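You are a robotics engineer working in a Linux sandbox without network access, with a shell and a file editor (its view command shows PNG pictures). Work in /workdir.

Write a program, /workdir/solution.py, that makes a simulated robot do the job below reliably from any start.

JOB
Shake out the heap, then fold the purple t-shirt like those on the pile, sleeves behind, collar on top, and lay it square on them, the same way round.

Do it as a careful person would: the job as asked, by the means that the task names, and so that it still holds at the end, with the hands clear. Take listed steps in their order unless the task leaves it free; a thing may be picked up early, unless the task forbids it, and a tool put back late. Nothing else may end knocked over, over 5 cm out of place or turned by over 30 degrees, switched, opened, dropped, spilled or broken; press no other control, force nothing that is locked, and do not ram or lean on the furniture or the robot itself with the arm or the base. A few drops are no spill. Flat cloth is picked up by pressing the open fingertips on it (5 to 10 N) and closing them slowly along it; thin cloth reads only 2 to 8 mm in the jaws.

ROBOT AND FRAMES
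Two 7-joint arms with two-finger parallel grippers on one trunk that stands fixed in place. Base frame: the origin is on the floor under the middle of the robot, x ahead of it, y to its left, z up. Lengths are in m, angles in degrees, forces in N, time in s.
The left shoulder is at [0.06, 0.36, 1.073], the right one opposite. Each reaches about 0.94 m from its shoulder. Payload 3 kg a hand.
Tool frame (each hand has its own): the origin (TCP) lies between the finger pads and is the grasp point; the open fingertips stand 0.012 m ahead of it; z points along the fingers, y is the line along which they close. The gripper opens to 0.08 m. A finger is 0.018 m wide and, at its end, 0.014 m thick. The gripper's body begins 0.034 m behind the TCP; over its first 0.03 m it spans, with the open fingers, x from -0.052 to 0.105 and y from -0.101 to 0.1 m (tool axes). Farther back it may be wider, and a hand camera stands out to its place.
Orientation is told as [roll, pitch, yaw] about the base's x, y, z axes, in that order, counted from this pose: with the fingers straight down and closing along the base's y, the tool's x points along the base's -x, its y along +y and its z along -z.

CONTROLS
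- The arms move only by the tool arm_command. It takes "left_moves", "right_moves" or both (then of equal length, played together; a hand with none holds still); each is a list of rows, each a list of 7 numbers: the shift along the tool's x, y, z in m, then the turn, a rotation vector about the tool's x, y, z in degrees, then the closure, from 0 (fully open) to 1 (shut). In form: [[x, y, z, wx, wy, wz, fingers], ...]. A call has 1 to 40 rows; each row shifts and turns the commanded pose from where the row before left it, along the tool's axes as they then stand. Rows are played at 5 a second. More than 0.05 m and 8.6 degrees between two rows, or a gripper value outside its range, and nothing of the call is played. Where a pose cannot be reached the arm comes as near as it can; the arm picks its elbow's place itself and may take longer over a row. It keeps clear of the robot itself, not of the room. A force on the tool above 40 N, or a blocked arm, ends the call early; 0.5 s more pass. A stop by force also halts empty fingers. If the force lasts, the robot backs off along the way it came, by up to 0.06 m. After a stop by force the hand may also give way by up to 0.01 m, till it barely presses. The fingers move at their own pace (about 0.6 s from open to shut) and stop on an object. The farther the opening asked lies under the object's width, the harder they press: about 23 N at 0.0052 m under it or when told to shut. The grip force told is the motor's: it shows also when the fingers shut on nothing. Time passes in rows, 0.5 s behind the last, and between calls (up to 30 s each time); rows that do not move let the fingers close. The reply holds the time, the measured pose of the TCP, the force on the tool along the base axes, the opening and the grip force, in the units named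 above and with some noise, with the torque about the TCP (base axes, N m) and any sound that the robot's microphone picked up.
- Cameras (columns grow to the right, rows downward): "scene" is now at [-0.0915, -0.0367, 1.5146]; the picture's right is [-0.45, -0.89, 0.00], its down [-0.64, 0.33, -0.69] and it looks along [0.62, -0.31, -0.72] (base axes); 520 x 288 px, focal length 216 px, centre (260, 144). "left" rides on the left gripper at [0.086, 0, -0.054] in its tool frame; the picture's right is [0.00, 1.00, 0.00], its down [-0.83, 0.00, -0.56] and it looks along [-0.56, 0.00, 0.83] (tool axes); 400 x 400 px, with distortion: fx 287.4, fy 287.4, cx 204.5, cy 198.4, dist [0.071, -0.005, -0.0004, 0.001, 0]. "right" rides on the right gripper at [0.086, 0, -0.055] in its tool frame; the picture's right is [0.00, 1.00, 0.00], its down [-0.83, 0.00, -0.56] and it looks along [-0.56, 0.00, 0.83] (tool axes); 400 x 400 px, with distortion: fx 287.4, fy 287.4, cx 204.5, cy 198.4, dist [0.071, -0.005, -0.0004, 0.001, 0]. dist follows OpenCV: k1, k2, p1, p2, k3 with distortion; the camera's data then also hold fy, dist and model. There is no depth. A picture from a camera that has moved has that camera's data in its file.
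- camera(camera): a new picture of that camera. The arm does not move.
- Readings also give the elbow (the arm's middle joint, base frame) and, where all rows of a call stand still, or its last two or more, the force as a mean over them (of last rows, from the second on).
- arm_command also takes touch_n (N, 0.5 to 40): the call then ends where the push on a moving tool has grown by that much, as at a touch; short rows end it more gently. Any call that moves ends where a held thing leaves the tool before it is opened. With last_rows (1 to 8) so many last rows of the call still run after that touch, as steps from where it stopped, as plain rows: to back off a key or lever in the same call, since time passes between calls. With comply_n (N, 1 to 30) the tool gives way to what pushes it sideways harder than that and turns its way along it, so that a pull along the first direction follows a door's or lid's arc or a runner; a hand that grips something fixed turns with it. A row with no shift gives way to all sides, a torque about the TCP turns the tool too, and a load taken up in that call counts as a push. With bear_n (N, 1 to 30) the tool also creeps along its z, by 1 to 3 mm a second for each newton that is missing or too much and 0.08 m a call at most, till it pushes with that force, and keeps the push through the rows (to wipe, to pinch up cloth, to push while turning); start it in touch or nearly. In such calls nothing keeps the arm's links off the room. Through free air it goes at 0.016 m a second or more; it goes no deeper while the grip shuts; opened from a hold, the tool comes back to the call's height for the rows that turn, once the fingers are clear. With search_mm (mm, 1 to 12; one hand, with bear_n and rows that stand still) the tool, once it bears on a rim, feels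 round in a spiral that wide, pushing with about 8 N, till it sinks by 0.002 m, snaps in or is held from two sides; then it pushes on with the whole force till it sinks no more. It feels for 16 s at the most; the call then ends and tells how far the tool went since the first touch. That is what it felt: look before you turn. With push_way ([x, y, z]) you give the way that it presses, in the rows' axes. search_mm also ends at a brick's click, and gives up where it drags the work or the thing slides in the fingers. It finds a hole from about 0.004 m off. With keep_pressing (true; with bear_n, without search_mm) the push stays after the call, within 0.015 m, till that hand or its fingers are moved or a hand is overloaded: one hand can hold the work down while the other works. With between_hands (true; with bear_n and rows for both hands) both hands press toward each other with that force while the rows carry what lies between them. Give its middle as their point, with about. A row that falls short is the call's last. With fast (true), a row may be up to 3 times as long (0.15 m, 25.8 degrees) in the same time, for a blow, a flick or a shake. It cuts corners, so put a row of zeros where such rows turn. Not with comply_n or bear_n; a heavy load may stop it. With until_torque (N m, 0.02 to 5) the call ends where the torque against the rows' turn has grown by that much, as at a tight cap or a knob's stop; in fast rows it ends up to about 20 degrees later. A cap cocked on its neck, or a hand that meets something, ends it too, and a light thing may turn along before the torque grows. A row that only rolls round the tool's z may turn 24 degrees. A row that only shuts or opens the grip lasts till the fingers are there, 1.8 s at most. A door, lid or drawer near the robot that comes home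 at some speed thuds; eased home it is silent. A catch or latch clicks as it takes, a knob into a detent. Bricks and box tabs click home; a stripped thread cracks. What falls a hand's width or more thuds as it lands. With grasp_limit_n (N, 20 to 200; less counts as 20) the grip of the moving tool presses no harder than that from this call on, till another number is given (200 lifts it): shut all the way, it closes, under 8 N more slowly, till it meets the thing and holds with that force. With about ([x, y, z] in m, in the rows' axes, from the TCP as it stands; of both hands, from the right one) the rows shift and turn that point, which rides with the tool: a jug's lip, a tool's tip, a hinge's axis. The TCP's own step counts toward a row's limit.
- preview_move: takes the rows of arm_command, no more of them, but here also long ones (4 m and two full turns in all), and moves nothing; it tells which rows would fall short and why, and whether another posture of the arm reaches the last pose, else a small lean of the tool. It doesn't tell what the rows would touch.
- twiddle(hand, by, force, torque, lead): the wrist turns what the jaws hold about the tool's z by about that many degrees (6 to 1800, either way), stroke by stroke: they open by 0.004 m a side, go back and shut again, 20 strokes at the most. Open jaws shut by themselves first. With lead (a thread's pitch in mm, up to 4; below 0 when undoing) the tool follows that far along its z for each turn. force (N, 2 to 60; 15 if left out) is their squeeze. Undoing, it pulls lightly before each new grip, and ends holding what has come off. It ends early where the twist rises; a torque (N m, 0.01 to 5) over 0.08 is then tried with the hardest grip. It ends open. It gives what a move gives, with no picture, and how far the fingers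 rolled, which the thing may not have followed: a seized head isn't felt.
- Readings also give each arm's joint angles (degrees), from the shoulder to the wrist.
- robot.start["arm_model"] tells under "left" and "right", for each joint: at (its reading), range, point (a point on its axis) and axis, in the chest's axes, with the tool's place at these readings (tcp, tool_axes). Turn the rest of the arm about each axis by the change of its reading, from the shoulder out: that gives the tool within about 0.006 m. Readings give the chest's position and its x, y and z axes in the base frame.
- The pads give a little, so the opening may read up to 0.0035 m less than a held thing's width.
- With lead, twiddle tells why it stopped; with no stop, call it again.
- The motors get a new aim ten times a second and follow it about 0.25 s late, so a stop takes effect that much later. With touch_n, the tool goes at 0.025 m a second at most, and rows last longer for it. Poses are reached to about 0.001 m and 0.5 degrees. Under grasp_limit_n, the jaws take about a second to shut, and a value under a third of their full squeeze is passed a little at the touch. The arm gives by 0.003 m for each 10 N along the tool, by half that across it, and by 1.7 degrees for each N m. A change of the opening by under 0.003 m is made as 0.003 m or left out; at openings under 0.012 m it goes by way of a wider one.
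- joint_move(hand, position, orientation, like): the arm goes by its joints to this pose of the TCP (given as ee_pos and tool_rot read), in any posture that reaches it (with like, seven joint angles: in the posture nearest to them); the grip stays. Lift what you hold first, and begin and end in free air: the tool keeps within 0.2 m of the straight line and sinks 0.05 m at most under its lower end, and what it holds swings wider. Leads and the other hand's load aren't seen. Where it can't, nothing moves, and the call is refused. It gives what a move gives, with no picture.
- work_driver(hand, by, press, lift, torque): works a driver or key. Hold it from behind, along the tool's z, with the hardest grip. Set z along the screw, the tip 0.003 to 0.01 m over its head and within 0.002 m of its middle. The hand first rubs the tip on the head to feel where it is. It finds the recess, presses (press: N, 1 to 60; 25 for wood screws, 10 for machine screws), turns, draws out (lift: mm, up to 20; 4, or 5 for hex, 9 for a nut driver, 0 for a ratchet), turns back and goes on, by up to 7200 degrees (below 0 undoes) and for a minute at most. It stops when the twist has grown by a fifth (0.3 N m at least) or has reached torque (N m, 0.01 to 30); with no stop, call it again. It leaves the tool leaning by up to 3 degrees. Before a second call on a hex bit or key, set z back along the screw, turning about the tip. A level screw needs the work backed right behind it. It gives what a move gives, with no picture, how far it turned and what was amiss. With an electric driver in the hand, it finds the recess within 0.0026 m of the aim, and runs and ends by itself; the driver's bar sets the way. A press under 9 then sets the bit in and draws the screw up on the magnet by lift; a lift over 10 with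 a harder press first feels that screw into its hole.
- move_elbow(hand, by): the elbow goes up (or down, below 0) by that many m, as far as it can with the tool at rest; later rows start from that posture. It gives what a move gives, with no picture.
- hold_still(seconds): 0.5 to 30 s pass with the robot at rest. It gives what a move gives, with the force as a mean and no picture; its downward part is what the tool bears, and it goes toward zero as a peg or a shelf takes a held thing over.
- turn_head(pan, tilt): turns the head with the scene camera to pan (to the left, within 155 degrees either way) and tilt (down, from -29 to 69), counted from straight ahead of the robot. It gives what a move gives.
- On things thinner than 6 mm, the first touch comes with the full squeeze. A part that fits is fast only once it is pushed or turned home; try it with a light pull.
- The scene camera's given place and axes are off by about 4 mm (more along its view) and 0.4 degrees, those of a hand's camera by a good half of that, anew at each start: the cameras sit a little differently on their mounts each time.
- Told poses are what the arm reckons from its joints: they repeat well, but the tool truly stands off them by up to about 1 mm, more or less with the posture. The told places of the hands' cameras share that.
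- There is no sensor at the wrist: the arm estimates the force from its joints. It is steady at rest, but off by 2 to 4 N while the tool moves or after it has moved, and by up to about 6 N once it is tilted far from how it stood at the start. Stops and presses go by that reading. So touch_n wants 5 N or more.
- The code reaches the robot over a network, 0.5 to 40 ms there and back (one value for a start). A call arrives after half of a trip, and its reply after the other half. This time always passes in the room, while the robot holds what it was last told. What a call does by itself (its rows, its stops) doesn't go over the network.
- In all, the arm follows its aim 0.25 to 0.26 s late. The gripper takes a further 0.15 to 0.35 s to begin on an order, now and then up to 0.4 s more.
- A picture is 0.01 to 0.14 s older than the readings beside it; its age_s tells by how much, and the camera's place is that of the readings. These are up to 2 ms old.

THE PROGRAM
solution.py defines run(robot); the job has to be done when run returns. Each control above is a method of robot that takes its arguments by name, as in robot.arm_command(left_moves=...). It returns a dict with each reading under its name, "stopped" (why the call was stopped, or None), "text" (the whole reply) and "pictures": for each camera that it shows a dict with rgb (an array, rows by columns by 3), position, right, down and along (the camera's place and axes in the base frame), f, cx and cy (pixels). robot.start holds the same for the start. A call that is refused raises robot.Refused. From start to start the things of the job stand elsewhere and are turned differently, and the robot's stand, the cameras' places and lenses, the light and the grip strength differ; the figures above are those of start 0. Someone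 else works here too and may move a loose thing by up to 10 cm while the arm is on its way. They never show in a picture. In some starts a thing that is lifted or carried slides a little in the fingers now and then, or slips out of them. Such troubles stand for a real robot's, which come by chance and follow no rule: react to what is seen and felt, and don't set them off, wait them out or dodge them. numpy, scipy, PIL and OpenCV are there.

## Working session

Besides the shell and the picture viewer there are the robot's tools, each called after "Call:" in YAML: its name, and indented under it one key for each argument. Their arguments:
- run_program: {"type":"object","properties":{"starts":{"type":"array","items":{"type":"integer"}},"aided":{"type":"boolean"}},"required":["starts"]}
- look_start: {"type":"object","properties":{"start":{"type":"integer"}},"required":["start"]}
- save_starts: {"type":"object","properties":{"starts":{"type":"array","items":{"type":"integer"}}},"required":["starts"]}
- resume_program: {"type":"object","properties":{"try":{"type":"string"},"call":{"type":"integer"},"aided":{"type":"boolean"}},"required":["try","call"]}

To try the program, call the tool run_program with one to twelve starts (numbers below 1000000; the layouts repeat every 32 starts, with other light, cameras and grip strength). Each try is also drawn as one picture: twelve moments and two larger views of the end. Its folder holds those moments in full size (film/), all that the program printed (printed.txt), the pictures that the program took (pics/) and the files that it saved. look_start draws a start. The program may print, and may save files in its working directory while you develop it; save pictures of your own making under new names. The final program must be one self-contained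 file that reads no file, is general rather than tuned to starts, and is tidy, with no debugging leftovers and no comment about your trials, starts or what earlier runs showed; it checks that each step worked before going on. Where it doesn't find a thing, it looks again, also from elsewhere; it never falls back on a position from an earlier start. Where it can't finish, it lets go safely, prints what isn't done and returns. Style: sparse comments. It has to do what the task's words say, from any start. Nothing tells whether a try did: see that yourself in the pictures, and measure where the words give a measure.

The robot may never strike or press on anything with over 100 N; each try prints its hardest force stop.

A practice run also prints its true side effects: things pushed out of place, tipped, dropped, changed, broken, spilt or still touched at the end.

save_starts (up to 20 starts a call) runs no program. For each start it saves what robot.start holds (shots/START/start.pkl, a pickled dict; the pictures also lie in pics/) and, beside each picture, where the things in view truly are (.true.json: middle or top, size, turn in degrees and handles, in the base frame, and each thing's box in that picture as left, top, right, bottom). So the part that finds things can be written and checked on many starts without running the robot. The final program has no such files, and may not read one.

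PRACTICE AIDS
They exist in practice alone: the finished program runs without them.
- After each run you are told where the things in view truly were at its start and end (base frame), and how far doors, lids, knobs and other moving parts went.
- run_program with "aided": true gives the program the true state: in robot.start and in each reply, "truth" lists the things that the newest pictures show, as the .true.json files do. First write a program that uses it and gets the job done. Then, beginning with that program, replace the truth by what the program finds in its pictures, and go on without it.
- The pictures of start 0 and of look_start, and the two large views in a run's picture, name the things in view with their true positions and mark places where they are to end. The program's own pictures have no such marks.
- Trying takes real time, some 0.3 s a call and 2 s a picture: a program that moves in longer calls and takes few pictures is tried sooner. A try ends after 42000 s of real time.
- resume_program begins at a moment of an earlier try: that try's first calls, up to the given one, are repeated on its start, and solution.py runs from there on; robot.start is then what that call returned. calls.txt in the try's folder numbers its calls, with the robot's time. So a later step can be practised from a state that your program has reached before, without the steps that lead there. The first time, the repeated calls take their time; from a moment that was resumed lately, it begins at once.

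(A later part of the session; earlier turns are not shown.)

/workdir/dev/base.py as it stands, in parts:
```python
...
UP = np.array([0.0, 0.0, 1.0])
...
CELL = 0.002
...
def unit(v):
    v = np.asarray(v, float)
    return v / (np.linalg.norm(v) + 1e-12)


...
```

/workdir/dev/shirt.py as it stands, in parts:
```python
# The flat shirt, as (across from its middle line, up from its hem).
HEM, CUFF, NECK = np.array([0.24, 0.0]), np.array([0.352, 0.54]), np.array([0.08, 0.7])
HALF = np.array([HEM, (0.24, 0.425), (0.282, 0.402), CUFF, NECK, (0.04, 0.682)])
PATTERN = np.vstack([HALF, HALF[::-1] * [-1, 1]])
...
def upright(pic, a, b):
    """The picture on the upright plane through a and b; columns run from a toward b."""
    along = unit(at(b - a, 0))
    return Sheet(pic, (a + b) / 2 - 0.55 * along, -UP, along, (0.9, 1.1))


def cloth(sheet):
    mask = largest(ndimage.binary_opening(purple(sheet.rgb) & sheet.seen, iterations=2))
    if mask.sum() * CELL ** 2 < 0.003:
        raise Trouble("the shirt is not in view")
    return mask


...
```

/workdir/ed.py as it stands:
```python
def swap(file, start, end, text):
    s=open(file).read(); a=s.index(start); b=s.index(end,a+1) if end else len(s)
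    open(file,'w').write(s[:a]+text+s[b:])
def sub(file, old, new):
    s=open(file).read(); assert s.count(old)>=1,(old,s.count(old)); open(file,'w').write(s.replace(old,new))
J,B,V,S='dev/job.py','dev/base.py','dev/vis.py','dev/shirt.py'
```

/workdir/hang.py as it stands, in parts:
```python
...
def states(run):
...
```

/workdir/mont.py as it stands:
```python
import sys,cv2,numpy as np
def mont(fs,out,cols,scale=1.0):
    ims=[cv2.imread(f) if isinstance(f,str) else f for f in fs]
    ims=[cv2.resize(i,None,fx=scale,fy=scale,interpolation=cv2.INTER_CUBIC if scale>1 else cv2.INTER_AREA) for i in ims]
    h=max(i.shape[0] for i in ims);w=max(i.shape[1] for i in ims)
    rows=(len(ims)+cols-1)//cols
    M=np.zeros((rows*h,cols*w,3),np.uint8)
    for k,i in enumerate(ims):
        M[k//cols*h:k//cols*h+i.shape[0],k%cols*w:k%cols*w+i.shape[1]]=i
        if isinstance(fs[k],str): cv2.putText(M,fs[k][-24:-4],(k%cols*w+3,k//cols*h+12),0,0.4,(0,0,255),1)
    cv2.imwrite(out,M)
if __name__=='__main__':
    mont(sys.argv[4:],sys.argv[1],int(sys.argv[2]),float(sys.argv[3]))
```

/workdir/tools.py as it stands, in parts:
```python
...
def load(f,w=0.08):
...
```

View /workdir/pics/m.png

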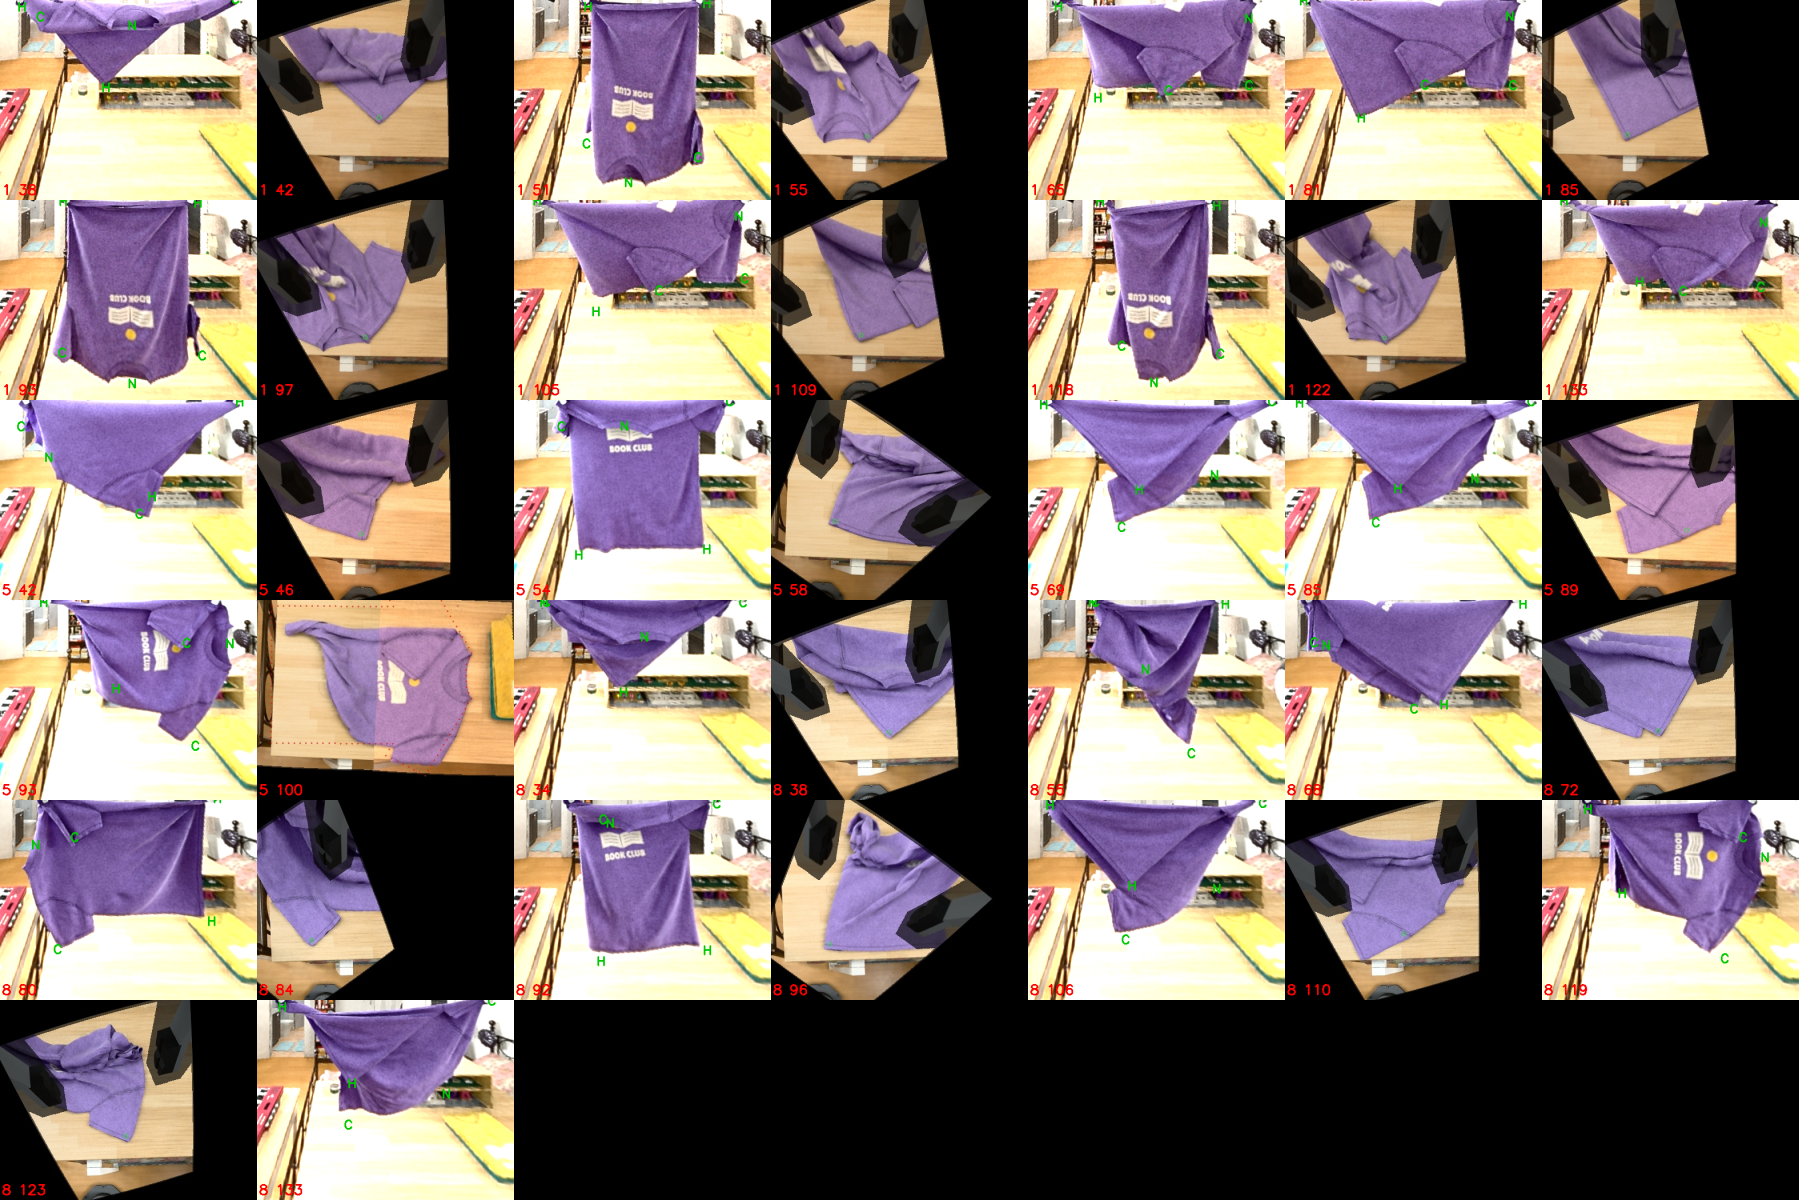

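```bash
cd /workdir && python3 - <<'E'
from hang import *
for run,calls in (('runs/012_start0',(58,)),('runs/012_start1',(51,93,118)),('runs/012_start2',(49,80,94,101,108,116)),('runs/012_start5',(54,)),('runs/012_start8',(80,92))):
    for s in states(run):
        if s['call'] in calls:
            T=s['T']; d=lambda a,b: round(float(np.linalg.norm(a-b)),3)
            print(run[-2:],s['call'],'HH',d(T[0],T[1]),'CC',d(T[2],T[3]),'H-N',d(T[0],T[4]),d(T[1],T[4]),'mid-N',d((T[0]+T[1])/2,T[4]),'C-N',d(T[2],T[4]),d(T[3],T[4]),'H-C',d(T[0],T[3]),d(T[1],T[2]))
ims=[cv2.imread('runs/012_start2/v%03d.jpg'%k)[100:400,140:560] for k in (80,94,108,116)]
mont(ims,'pics/m.png',2,2.0)
E
grep -A3 'lay_out<' runs/012_start2/trace.txt | grep -v ' T ' | sed -n '1,60p' | cut -c1-170 | grep -v '^--' | tail -32; python3 -c "
import pickle;s=pickle.load(open('/workdir/shots/0/start.pkl','rb'));print(s['arm_model']['left'])"
```

```text
t0 58 HH 0.384 CC 0.293 H-N 0.656 0.649 mid-N 0.624 C-N 0.152 0.226 H-C 0.529 0.52
t1 51 HH 0.418 CC 0.401 H-N 0.684 0.631 mid-N 0.624 C-N 0.205 0.26 H-C 0.541 0.481
t1 93 HH 0.473 CC 0.49 H-N 0.674 0.684 mid-N 0.637 C-N 0.267 0.264 H-C 0.537 0.532
t1 118 HH 0.407 CC 0.356 H-N 0.657 0.662 mid-N 0.627 C-N 0.178 0.256 H-C 0.519 0.517
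t2 49 HH 0.462 CC 0.562 H-N 0.585 0.479 mid-N 0.482 C-N 0.174 0.393 H-C 0.533 0.482
t2 80 HH 0.328 CC 0.315 H-N 0.576 0.646 mid-N 0.59 C-N 0.143 0.351 H-C 0.438 0.51
t2 94 HH 0.271 CC 0.278 H-N 0.533 0.639 mid-N 0.573 C-N 0.361 0.127 H-C 0.434 0.496
t2 101 HH 0.325 CC 0.315 H-N 0.681 0.578 mid-N 0.61 C-N 0.126 0.375 H-C 0.522 0.472
t2 108 HH 0.284 CC 0.283 H-N 0.702 0.574 mid-N 0.626 C-N 0.122 0.357 H-C 0.552 0.472
t2 116 HH 0.167 CC 0.038 H-N 0.656 0.575 mid-N 0.611 C-N 0.122 0.116 H-C 0.546 0.473
t5 54 HH 0.448 CC 0.595 H-N 0.48 0.519 mid-N 0.447 C-N 0.38 0.219 H-C 0.454 0.525
t8 80 HH 0.432 CC 0.399 H-N 0.657 0.671 mid-N 0.628 C-N 0.374 0.141 H-C 0.518 0.546
t8 92 HH 0.38 CC 0.404 H-N 0.494 0.562 mid-N 0.494 C-N 0.38 0.072 H-C 0.498 0.515
    l [0.3913,0.0333,0.9886] [0,-0,-74] F [0.8,0.7,-0.1] w 0.0031 28.9 q [27,-8,17,141,3,46,-31]
    r [0.406,-0.5627,0.9888] [-0,-0,76] F [0,0.9,0.4] w 0.0037 28.9 q [-17,-19,-14,152,-6,47,-102]
75 129.8 look<lay_out<make_strip ['scene']
76 134.2 lay_out<make_strip 
    l [0.8604,0.0455,0.7805] [28,-20,-78] F [2.1,1.5,1.7] w 0.0031 29.7 q [17,73,6,58,-13,16,-45]
    r [0.8658,-0.5516,0.7729] [-18,-0,77] F [-1.3,0.8,0.3] w 0.0037 28.9 q [-11,69,-4,58,6,36,-92]
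77 136.0 release<lay_out<make_strip 
    l [0.86,0.0458,0.8601] [28,-20,-78] F [2.1,1.3,1.4] w 0.0401 0.1 q [16,62,7,66,-13,19,-45]
    r [0.8653,-0.5512,0.8519] [-18,-0,77] F [0.7,-0.1,0] w 0.0398 0.0 q [-11,60,-4,64,5,39,-92]
78 138.0 overview<inspect<make_strip 
88 153.0 lay_out<turn_over<make_strip 
    l [0.3905,0.0313,0.9892] [0,-0,-73] F [0.3,0.1,-1.5] w 0.0061 2.9 q [22,-8,23,140,4,47,-32]
    r [0.405,-0.5147,0.9886] [0,0,76] F [1.4,-1.5,-0.9] w 0.0044 3.9 q [-7,-24,-18,156,-10,48,-93]
89 153.0 look<lay_out<turn_over ['scene']
90 156.8 lay_out<turn_over<make_strip 
    l [0.8512,0.0425,0.7744] [22,-17,-77] F [1,0.8,3.1] w 0.0065 4.4 q [16,73,9,56,-15,24,-45]
    r [0.8658,-0.5011,0.777] [-13,-1,76] F [-1.2,-0.2,2.1] w 0.0044 4.3 q [-6,69,-8,57,9,42,-90]
91 158.7 release<lay_out<turn_over 
    l [0.8503,0.0422,0.8532] [22,-17,-77] F [2,1.7,0.8] w 0.0405 0.1 q [15,62,10,64,-14,27,-45]
    r [0.8654,-0.5008,0.8565] [-13,-1,76] F [-0.7,0.4,1.3] w 0.0405 0.0 q [-5,59,-8,62,8,46,-90]
92 160.5 overview<inspect<make_strip 
102 175.6 lay_out<turn_over<make_strip 
    l [0.3889,0.033,0.9898] [-0,0,-74] F [1.3,-1.6,-0.6] w 0.0041 6.6 q [20,-8,25,140,5,48,-33]
    r [0.409,-0.5746,0.9893] [-0,0,77] F [0.5,2.5,-0.7] w 0.0034 30.4 q [2,-21,-34,150,-16,48,-97]
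103 175.6 look<lay_out<turn_over ['scene']
104 179.3 lay_out<turn_over<make_strip 
    l [0.8521,0.0452,0.7765] [23,-17,-77] F [1.2,-1.3,0.7] w 0.0041 7.4 q [16,72,9,56,-17,24,-43]
    r [0.8665,-0.5635,0.774] [-19,-0,76] F [0.1,0.6,1.1] w 0.0034 30.3 q [-4,71,-17,56,25,36,-101]
105 181.2 release<lay_out<turn_over 
    l [0.8516,0.0449,0.8554] [23,-17,-77] F [1.6,1.5,0.5] w 0.0401 0.1 q [15,62,10,64,-16,27,-43]
    r [0.8668,-0.5634,0.8527] [-19,0,76] F [2.3,-0.6,0.1] w 0.0405 0.0 q [-1,62,-21,62,26,41,-102]
106 183.2 overview<inspect<make_strip 
{'at': [29.88, 15.34, 8.08, 100.57, -2.35, 64.25, 38.71], 'range': [[-164.0, 164.0], [-99.0, 99.0], [-164.0, 164.0], [6.0, 174.0], [-164.0, 164.0], [-33.0, 179.0], [-209.0, 119.0]], 'point': [[0.06, 0.36, 0.0], [0.06, 0.36, 0.0], [0.1325, 0.3184, 0.3047], [0.195, 0.269, 0.2831], [0.495, 0.033, 0.1906], [0.495, 0.033, 0.1906], [0.5636, -0.022, 0.0836]], 'axis': [[0.0, 0.0, -1.0], [0.4982, 0.867, 0.0], [-0.2294, 0.1318, -0.9644], [0.6109, 0.7909, -0.0372], [-0.7028, 0.5633, 0.4344], [0.6253, 0.7804, -0.0002], [0.0001, 0.0002, 1.0]], 'slides': [False, False, False, False, False, False, False], 'tcp': [0.5636, -0.0221, -0.0164], 'tool_axes': [[-1.0, -0.0001, 0.0001], [-0.0001, 1.0, -0.0002], [-0.0001, -0.0002, -1.0]]}
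```

View /workdir/pics/m.png

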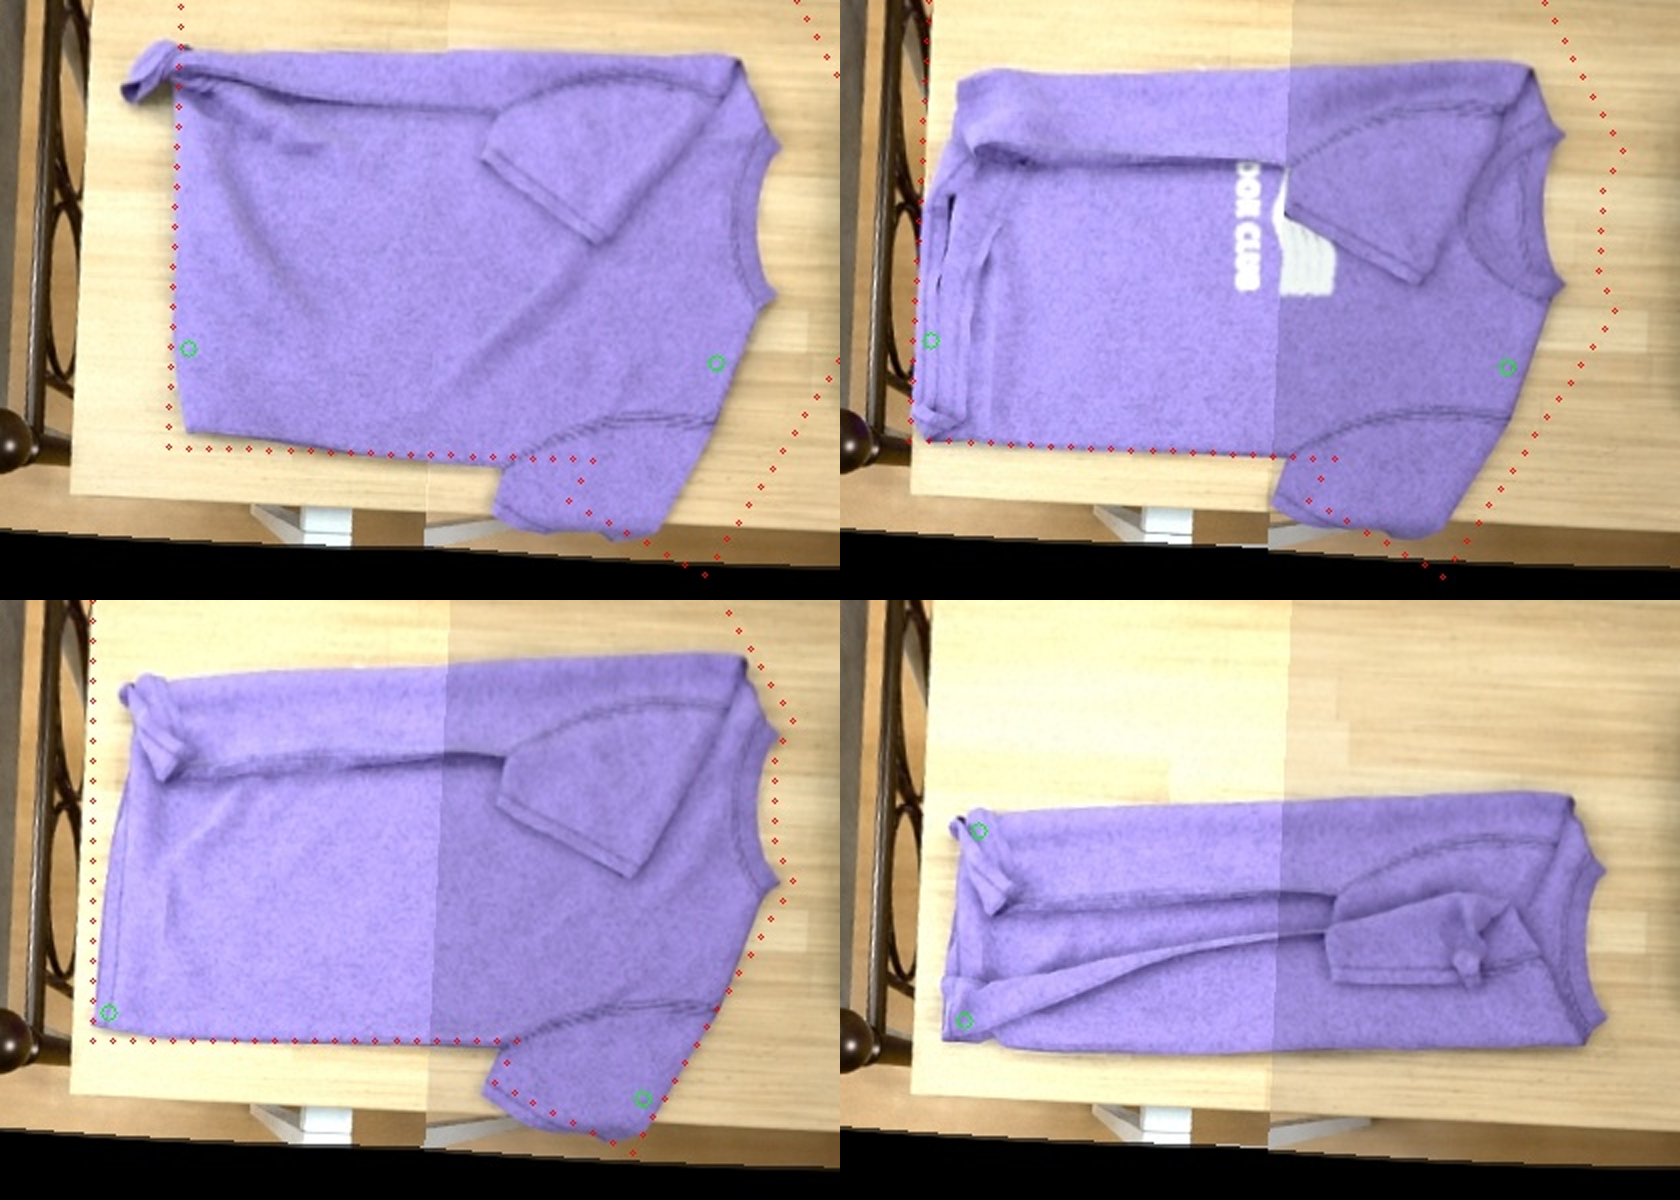

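```bash
cd /workdir && python3 - <<'E'
from ed import *
sub(S,'''np.array([0.24, 0.0]), np.array([0.352, 0.54]), np.array([0.08, 0.7])''','''np.array([0.233, 0.0]), np.array([0.345, 0.522]), np.array([0.074, 0.672])''')
sub(S,'''[HEM, (0.24, 0.425), (0.282, 0.402), CUFF, NECK, (0.04, 0.682)]''','''[HEM, (0.233, 0.395), (0.275, 0.378), CUFF, (0.088, 0.654), NECK, (0.04, 0.652)]''')
E
cat > feat.py <<'E'
from hang import *
import pickle
R=[]
for run in sorted(glob.glob('runs/01[0-9]_start*')):
    S=states(run)
    for s,n in zip(S,S[1:]+[{'where':''}]):
        if 'spread<open_out' in s['where'] and 'spread' not in n['where'] and s['T'] is not None:
            sh=upright(load(s['file']),s['l'],s['r']); m=ndimage.binary_fill_holes(cloth(sh)); span=np.linalg.norm(s['l']-s['r'])
            lab=''
            for h in 'lr':
                d=np.linalg.norm(s['T']-s[h],axis=1); k=d.argmin(); lab+=['H0','H1','C1','C0','N '][k]+'(%2d) '%(100*d[k])
            R.append((lab,run[5:8]+'_'+run.split('start')[1]+':%d'%s['call'],span,m))
pickle.dump(R,open('/tmp/hangs.pkl','wb'))
for lab,name,span,m in sorted(R,key=lambda r:(r[0][0],r[0][7],r[0][1]==r[0][8])):
    P=np.argwhere(m)[:,::-1]*CELL-[0.55,0]; lo=P[P[:,1].argmax()]
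    d=lambda x:P[abs(P[:,0]-x)<0.005,1].max(initial=0)
    print(lab,'%-11s'%name,'s%2d'%(100*span),'lo %3d %2d'%tuple(100*lo),'A%2d'%(m.sum()*CELL**2*100),'w%2d'%(100*np.ptp(P[P[:,1]>lo[1]-0.08,0])),'d %2d %2d'%(100*d(0.12-span/2),100*d(span/2-0.12)))
E
python3 feat.py
```

```text
C1( 1) C0( 0)  010_0:55    s63 lo   0 52 A21 w44 d 50 51
C0( 0) C1( 1)  011_1:69    s69 lo -19 51 A23 w44 d 51 32
C1( 2) C0( 1)  011_11:61   s67 lo  17 52 A24 w45 d 51 52
C1( 9) C0( 1)  011_11:92   s59 lo -21 54 A23 w42 d 53 48
C0( 5) C1( 0)  011_2:48    s62 lo  18 53 A21 w38 d 45 53
C0( 4) C1( 0)  011_2:81    s61 lo -23 53 A22 w43 d 52 47
C1( 1) C0( 1)  011_4:34    s70 lo  -8 35 A12 w17 d 20  8
C1( 1) C0( 1)  011_4:66    s63 lo -23 52 A21 w44 d 52 51
C1( 4) C0( 1)  011_4:100   s54 lo -22 53 A20 w44 d 52 47
C1( 1) C0( 1)  011_6:73    s71 lo -23 52 A24 w46 d 52  9
C1( 7) C0( 0)  011_7:45    s56 lo   9 52 A23 w43 d 49 52
C1(13) C0( 0)  011_7:78    s54 lo -20 54 A22 w43 d 54 49
C0( 5) C1(15)  011_8:86    s45 lo -22 55 A20 w34 d 54 49
C1( 2) C0( 2)  011_9:35    s70 lo  -3 38 A13 w13 d 19  6
C1( 8) C0( 2)  011_9:67    s55 lo -18 52 A22 w42 d 52 48
C1( 2) C0( 1)  012_2:49    s55 lo   0 52 A22 w41 d 49 50
C0( 9) C1( 1)  012_5:54    s58 lo -13 53 A24 w43 d 52 51
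C0( 1) C1( 1)  012_8:34    s69 lo  -9 30 A10 w17 d 15  7
C0(13) C1( 1)  012_8:92    s50 lo -11 53 A20 w38 d 52 50
C1( 1) H0( 2)  010_0:41    s78 lo  10 42 A20 w33 d 26 12
C1( 1) H0( 6)  010_4:45    s77 lo   7 29 A12 w17 d  9 14
C1( 2) H0( 2)  011_0:36    s79 lo   6 28 A12 w45 d 21  8
C1( 2) H0( 2)  011_11:47   s76 lo  10 43 A18 w31 d 23 12
C0( 5) H1( 1)  011_2:33    s72 lo   7 41 A19 w28 d 26 17
C0( 1) H1(17)  011_3:64    s56 lo  -4 43 A12 w20 d 38 12
C0(14) H1(16)  011_3:98    s52 lo -17 25 A 5 w13 d 24 10
C1( 7) H0( 1)  011_7:31    s73 lo   0 38 A16 w24 d 24 11
C0( 5) H1( 6)  011_8:102   s68 lo   6 44 A17 w22 d 26 17
C1( 2) H0( 0)  012_2:36    s76 lo   2 35 A15 w24 d 21  9
C0( 9) H1( 1)  012_5:42    s74 lo   5 40 A17 w25 d 27 12
C0( 1) H1( 2)  012_8:55    s44 lo  10 49 A12 w10 d 28 49
C0(15) H1( 1)  012_8:68    s73 lo   0 36 A17 w31 d 24 14
C1( 1) H1(17)  011_3:48    s63 lo   7 49 A18 w26 d 32 12
H1( 1) C0( 1)  011_1:37    s75 lo -17 42 A19 w33 d 12 22
H1( 0) C0( 6)  011_1:98    s65 lo  -1 38 A15 w27 d 15 30
H1( 1) C0( 1)  011_5:38    s79 lo -14 45 A21 w35 d 11 28
H0( 2) C1( 1)  011_6:42    s72 lo -16 46 A18 w34 d 18 28
H0( 0) C1( 3)  011_9:96    s65 lo  -9 48 A16 w23 d 20 35
H1( 1) C0( 1)  012_0:101   s75 lo  -4 38 A16 w34 d 11 22
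H1( 2) C0( 1)  012_1:38    s75 lo  -9 28 A10 w18 d 11  6
H1( 1) C0( 1)  012_2:63    s75 lo -15 45 A17 w27 d 16 13
H1( 0) C0( 1)  012_4:38    s80 lo -15 43 A19 w32 d 13 18
H0( 2) C1( 1)  012_5:69    s77 lo -14 42 A16 w22 d 11  9
H0( 1) C1( 1)  012_5:85    s79 lo -15 41 A17 w26 d 10 10
H0( 2) C1( 1)  012_8:106   s73 lo -13 45 A18 w24 d 19 12
H0( 3) C1( 0)  012_8:133   s73 lo  -2 39 A16 w33 d 12 24
H1( 1) C1( 1)  011_1:53    s52 lo   0 64 A22 w15 d 39 52
H1( 0) C1( 1)  011_1:84    s54 lo  10 59 A21 w 7 d 48 29
H0( 2) C0( 1)  011_11:75   s54 lo  10 67 A23 w12 d 47 63
H1( 1) C1( 0)  011_2:64    s56 lo   8 65 A25 w14 d 46 59
H1( 1) C1( 0)  011_2:98    s55 lo  10 56 A21 w 7 d 47 27
H0( 1) C0( 1)  011_4:50    s57 lo   4 61 A26 w17 d 45 53
H0( 2) C0( 1)  011_4:84    s56 lo  11 59 A20 w 9 d 43 32
H1( 1) C1( 1)  011_5:54    s56 lo   7 62 A28 w14 d 47 58
H0( 2) C0( 1)  011_6:58    s53 lo   4 67 A26 w14 d 44 57
H0( 2) C0( 0)  011_7:61    s56 lo  10 66 A23 w11 d 44 61
H1( 1) C1(15)  011_8:70    s55 lo  15 49 A21 w34 d 40 49
H0( 2) C0( 2)  011_9:51    s55 lo  12 64 A23 w12 d 43 59
H0( 0) C0( 2)  011_9:79    s47 lo  13 55 A18 w34 d 50 54
H1( 1) C1( 1)  012_0:87    s56 lo   1 63 A25 w16 d 41 51
H0( 3) C0(14)  012_8:119   s58 lo  13 52 A21 w16 d 32 49
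H1( 1) H0( 2)  011_0:51    s42 lo  -6 65 A23 w33 d 64 63
H1( 1) H0( 1)  011_8:56    s42 lo   5 61 A23 w42 d 57 60
H1( 1) H0( 1)  012_0:58    s38 lo   5 63 A21 w32 d 60 63
H1( 2) H0( 2)  012_1:51    s40 lo -13 63 A22 w37 d 62 61
H1( 1) H0( 2)  012_1:93    s44 lo   7 63 A26 w44 d 61 62
H1( 2) H0( 3)  012_1:118   s37 lo   4 62 A18 w29 d 60 62
H1( 1) N ( 2)  010_8:39    s73 lo -15 39 A18 w20 d 26 25
H0( 2) N ( 2)  010_8:55    s62 lo -24 39 A13 w17 d 37 16
H1( 1) N ( 3)  011_8:44    s65 lo -15 40 A17 w19 d 31 20
H1( 1) N ( 8)  012_0:44    s74 lo -12 28 A10 w18 d 15  8
H1( 1) N ( 6)  012_0:73    s73 lo   2 32 A16 w55 d 30 28
H1( 1) N (18)  012_0:114   s62 lo  10 47 A19 w18 d 22 42
H1( 2) N ( 7)  012_1:65    s70 lo   1 33 A16 w52 d 25 30
H1( 1) N ( 7)  012_1:81    s74 lo -19 40 A20 w22 d 28 30
H1( 1) N ( 6)  012_1:105   s71 lo -15 33 A17 w52 d 18 28
H1( 1) N ( 9)  012_1:133   s72 lo   1 33 A15 w47 d 14 30
H1( 1) N (15)  012_2:73    s60 lo  21 51 A23 w15 d 37 50
H1( 0) N (16)  012_4:48    s60 lo  19 50 A24 w14 d 38 49
H0( 1) N (16)  012_5:93    s59 lo  17 48 A19 w15 d  7 48
N ( 3) H1(18)  011_3:32    s63 lo -20 31 A 9 w15 d 31  8
N (15) H1(17)  011_3:81    s58 lo  -9 30 A 8 w20 d 27 12
N (16) H0( 1)  012_8:80    s58 lo -23 51 A25 w17 d 48 39
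```

```bash
cd /workdir && cat > swiv.py <<'E'
from tools import *
import pickle,re
AM=pickle.load(open('shots/0/start.pkl','rb'))['arm_model']
def fk(hand,q):
    m=AM[hand]; P=np.array(m['point']+[m['tcp']],float); A=np.array(m['axis'],float)
    for i in range(7):
        R=Rot.from_rotvec(A[i]*(q[i]-m['at'][i]),degrees=True); P[i+1:]=R.apply(P[i+1:]-P[i])+P[i]
        if i<6: A[i+1:]=R.apply(A[i+1:])
    return P+[0,0,1.073]
if __name__=='__main__':
  for run in sys.argv[1:]:
    out={'l':[],'r':[]}
    for l in open(run+'/trace.txt'):
        if re.match(r'\d+ ',l): call=int(l.split()[0])
        if l.startswith('    l ') or l.startswith('    r '):
            h={'l':'left','r':'right'}[l[4]]; P=fk(h,eval(l.split()[-1])); a=unit(P[4]-P[0]); e=P[3]-P[0]; s=unit(np.cross(UP,a)); 
            sw=np.degrees(np.arctan2(e@s,e@np.cross(a,s)))
            if not out[l[4]] or abs(sw-out[l[4]][-1][1])>9: out[l[4]].append((call,int(sw)))
    print(run); [print(' ',k,' '.join('%d:%d'%x for x in v)) for k,v in out.items()]
E
python3 swiv.py runs/012_start*; grep -h '!' runs/012_start*/trace.txt | cut -c1-150 | sed 's/[0-9.]\+/N/g' | sort | uniq -c | sort -rn | head -20
```

```text
runs/012_start0
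  l 1:0 35:9 115:-3 117:-23
  r 1:1 45:39 51:17 59:46 61:59 66:-5 74:-34 76:25 80:-55 90:-29 94:-79 104:-52 109:-85 117:-73
runs/012_start1
  l 1:0 71:11 74:0 82:15 90:4 94:16 100:1 106:19 113:9 119:22 126:4
  r 1:2 14:-7 33:3 39:22 41:-7 43:12 46:-11 52:32 54:-8 56:16 58:-58 67:3 69:-30 74:-66 84:-43 88:-87 96:-61 100:-95 106:-74 108:-50 110:-40 113:-87 119:-77 121:-61 126:-94
runs/012_start2
  l 1:0
  r 1:0 19:-9 21:-38 23:33 29:-2 37:-16 39:10 41:-9 60:0 102:-12 104:16 106:-9 109:9 114:-15 117:-29
runs/012_start4
  l 1:0 99:10
  r 1:3 14:-6 29:4 39:19 41:-4 43:7 49:-19 51:25 63:-26 65:-44 67:16 70:-43 81:-69 83:-45 86:-66 97:-77 99:-86 100:-68 101:-52
runs/012_start5
  l 1:0 75:12 78:0 96:13 98:3
  r 1:1 19:-8 31:4 33:14 37:0 43:-12 45:10 47:-10 49:0 73:13 78:0
runs/012_start8
  l 1:0 61:13 63:-2 81:12 87:2 93:16 95:4
  r 1:1 19:-8 29:3 35:21 37:-7 39:9 42:-5 44:7 59:-19 63:-48 71:-22 73:19 75:-58 83:-27 85:-43 87:-93 93:-76 99:-93 107:-74 109:-51 114:-86 120:-75 122:-57 126:-93
      1     ! the left forearm leant on something, up to N N
      1     ! stops so far: N
      1     ! right hand out of reach, approached as far as the arm can: row N (row N: joint N, N at its end (N is at the shoulder); short by N m and N
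      1     ! right hand out of reach, approached as far as the arm can: row N (row N: joint N at its end (N is at the shoulder); short by N m and N 
      1     ! left hand out of reach, approached as far as the arm can: row N (row N: the arm would meet the other arm; short by N m and N degrees)
      1     ! left hand out of reach, approached as far as the arm can: row N (row N: joint N at its end (N is at the shoulder); short by N m and N de
```

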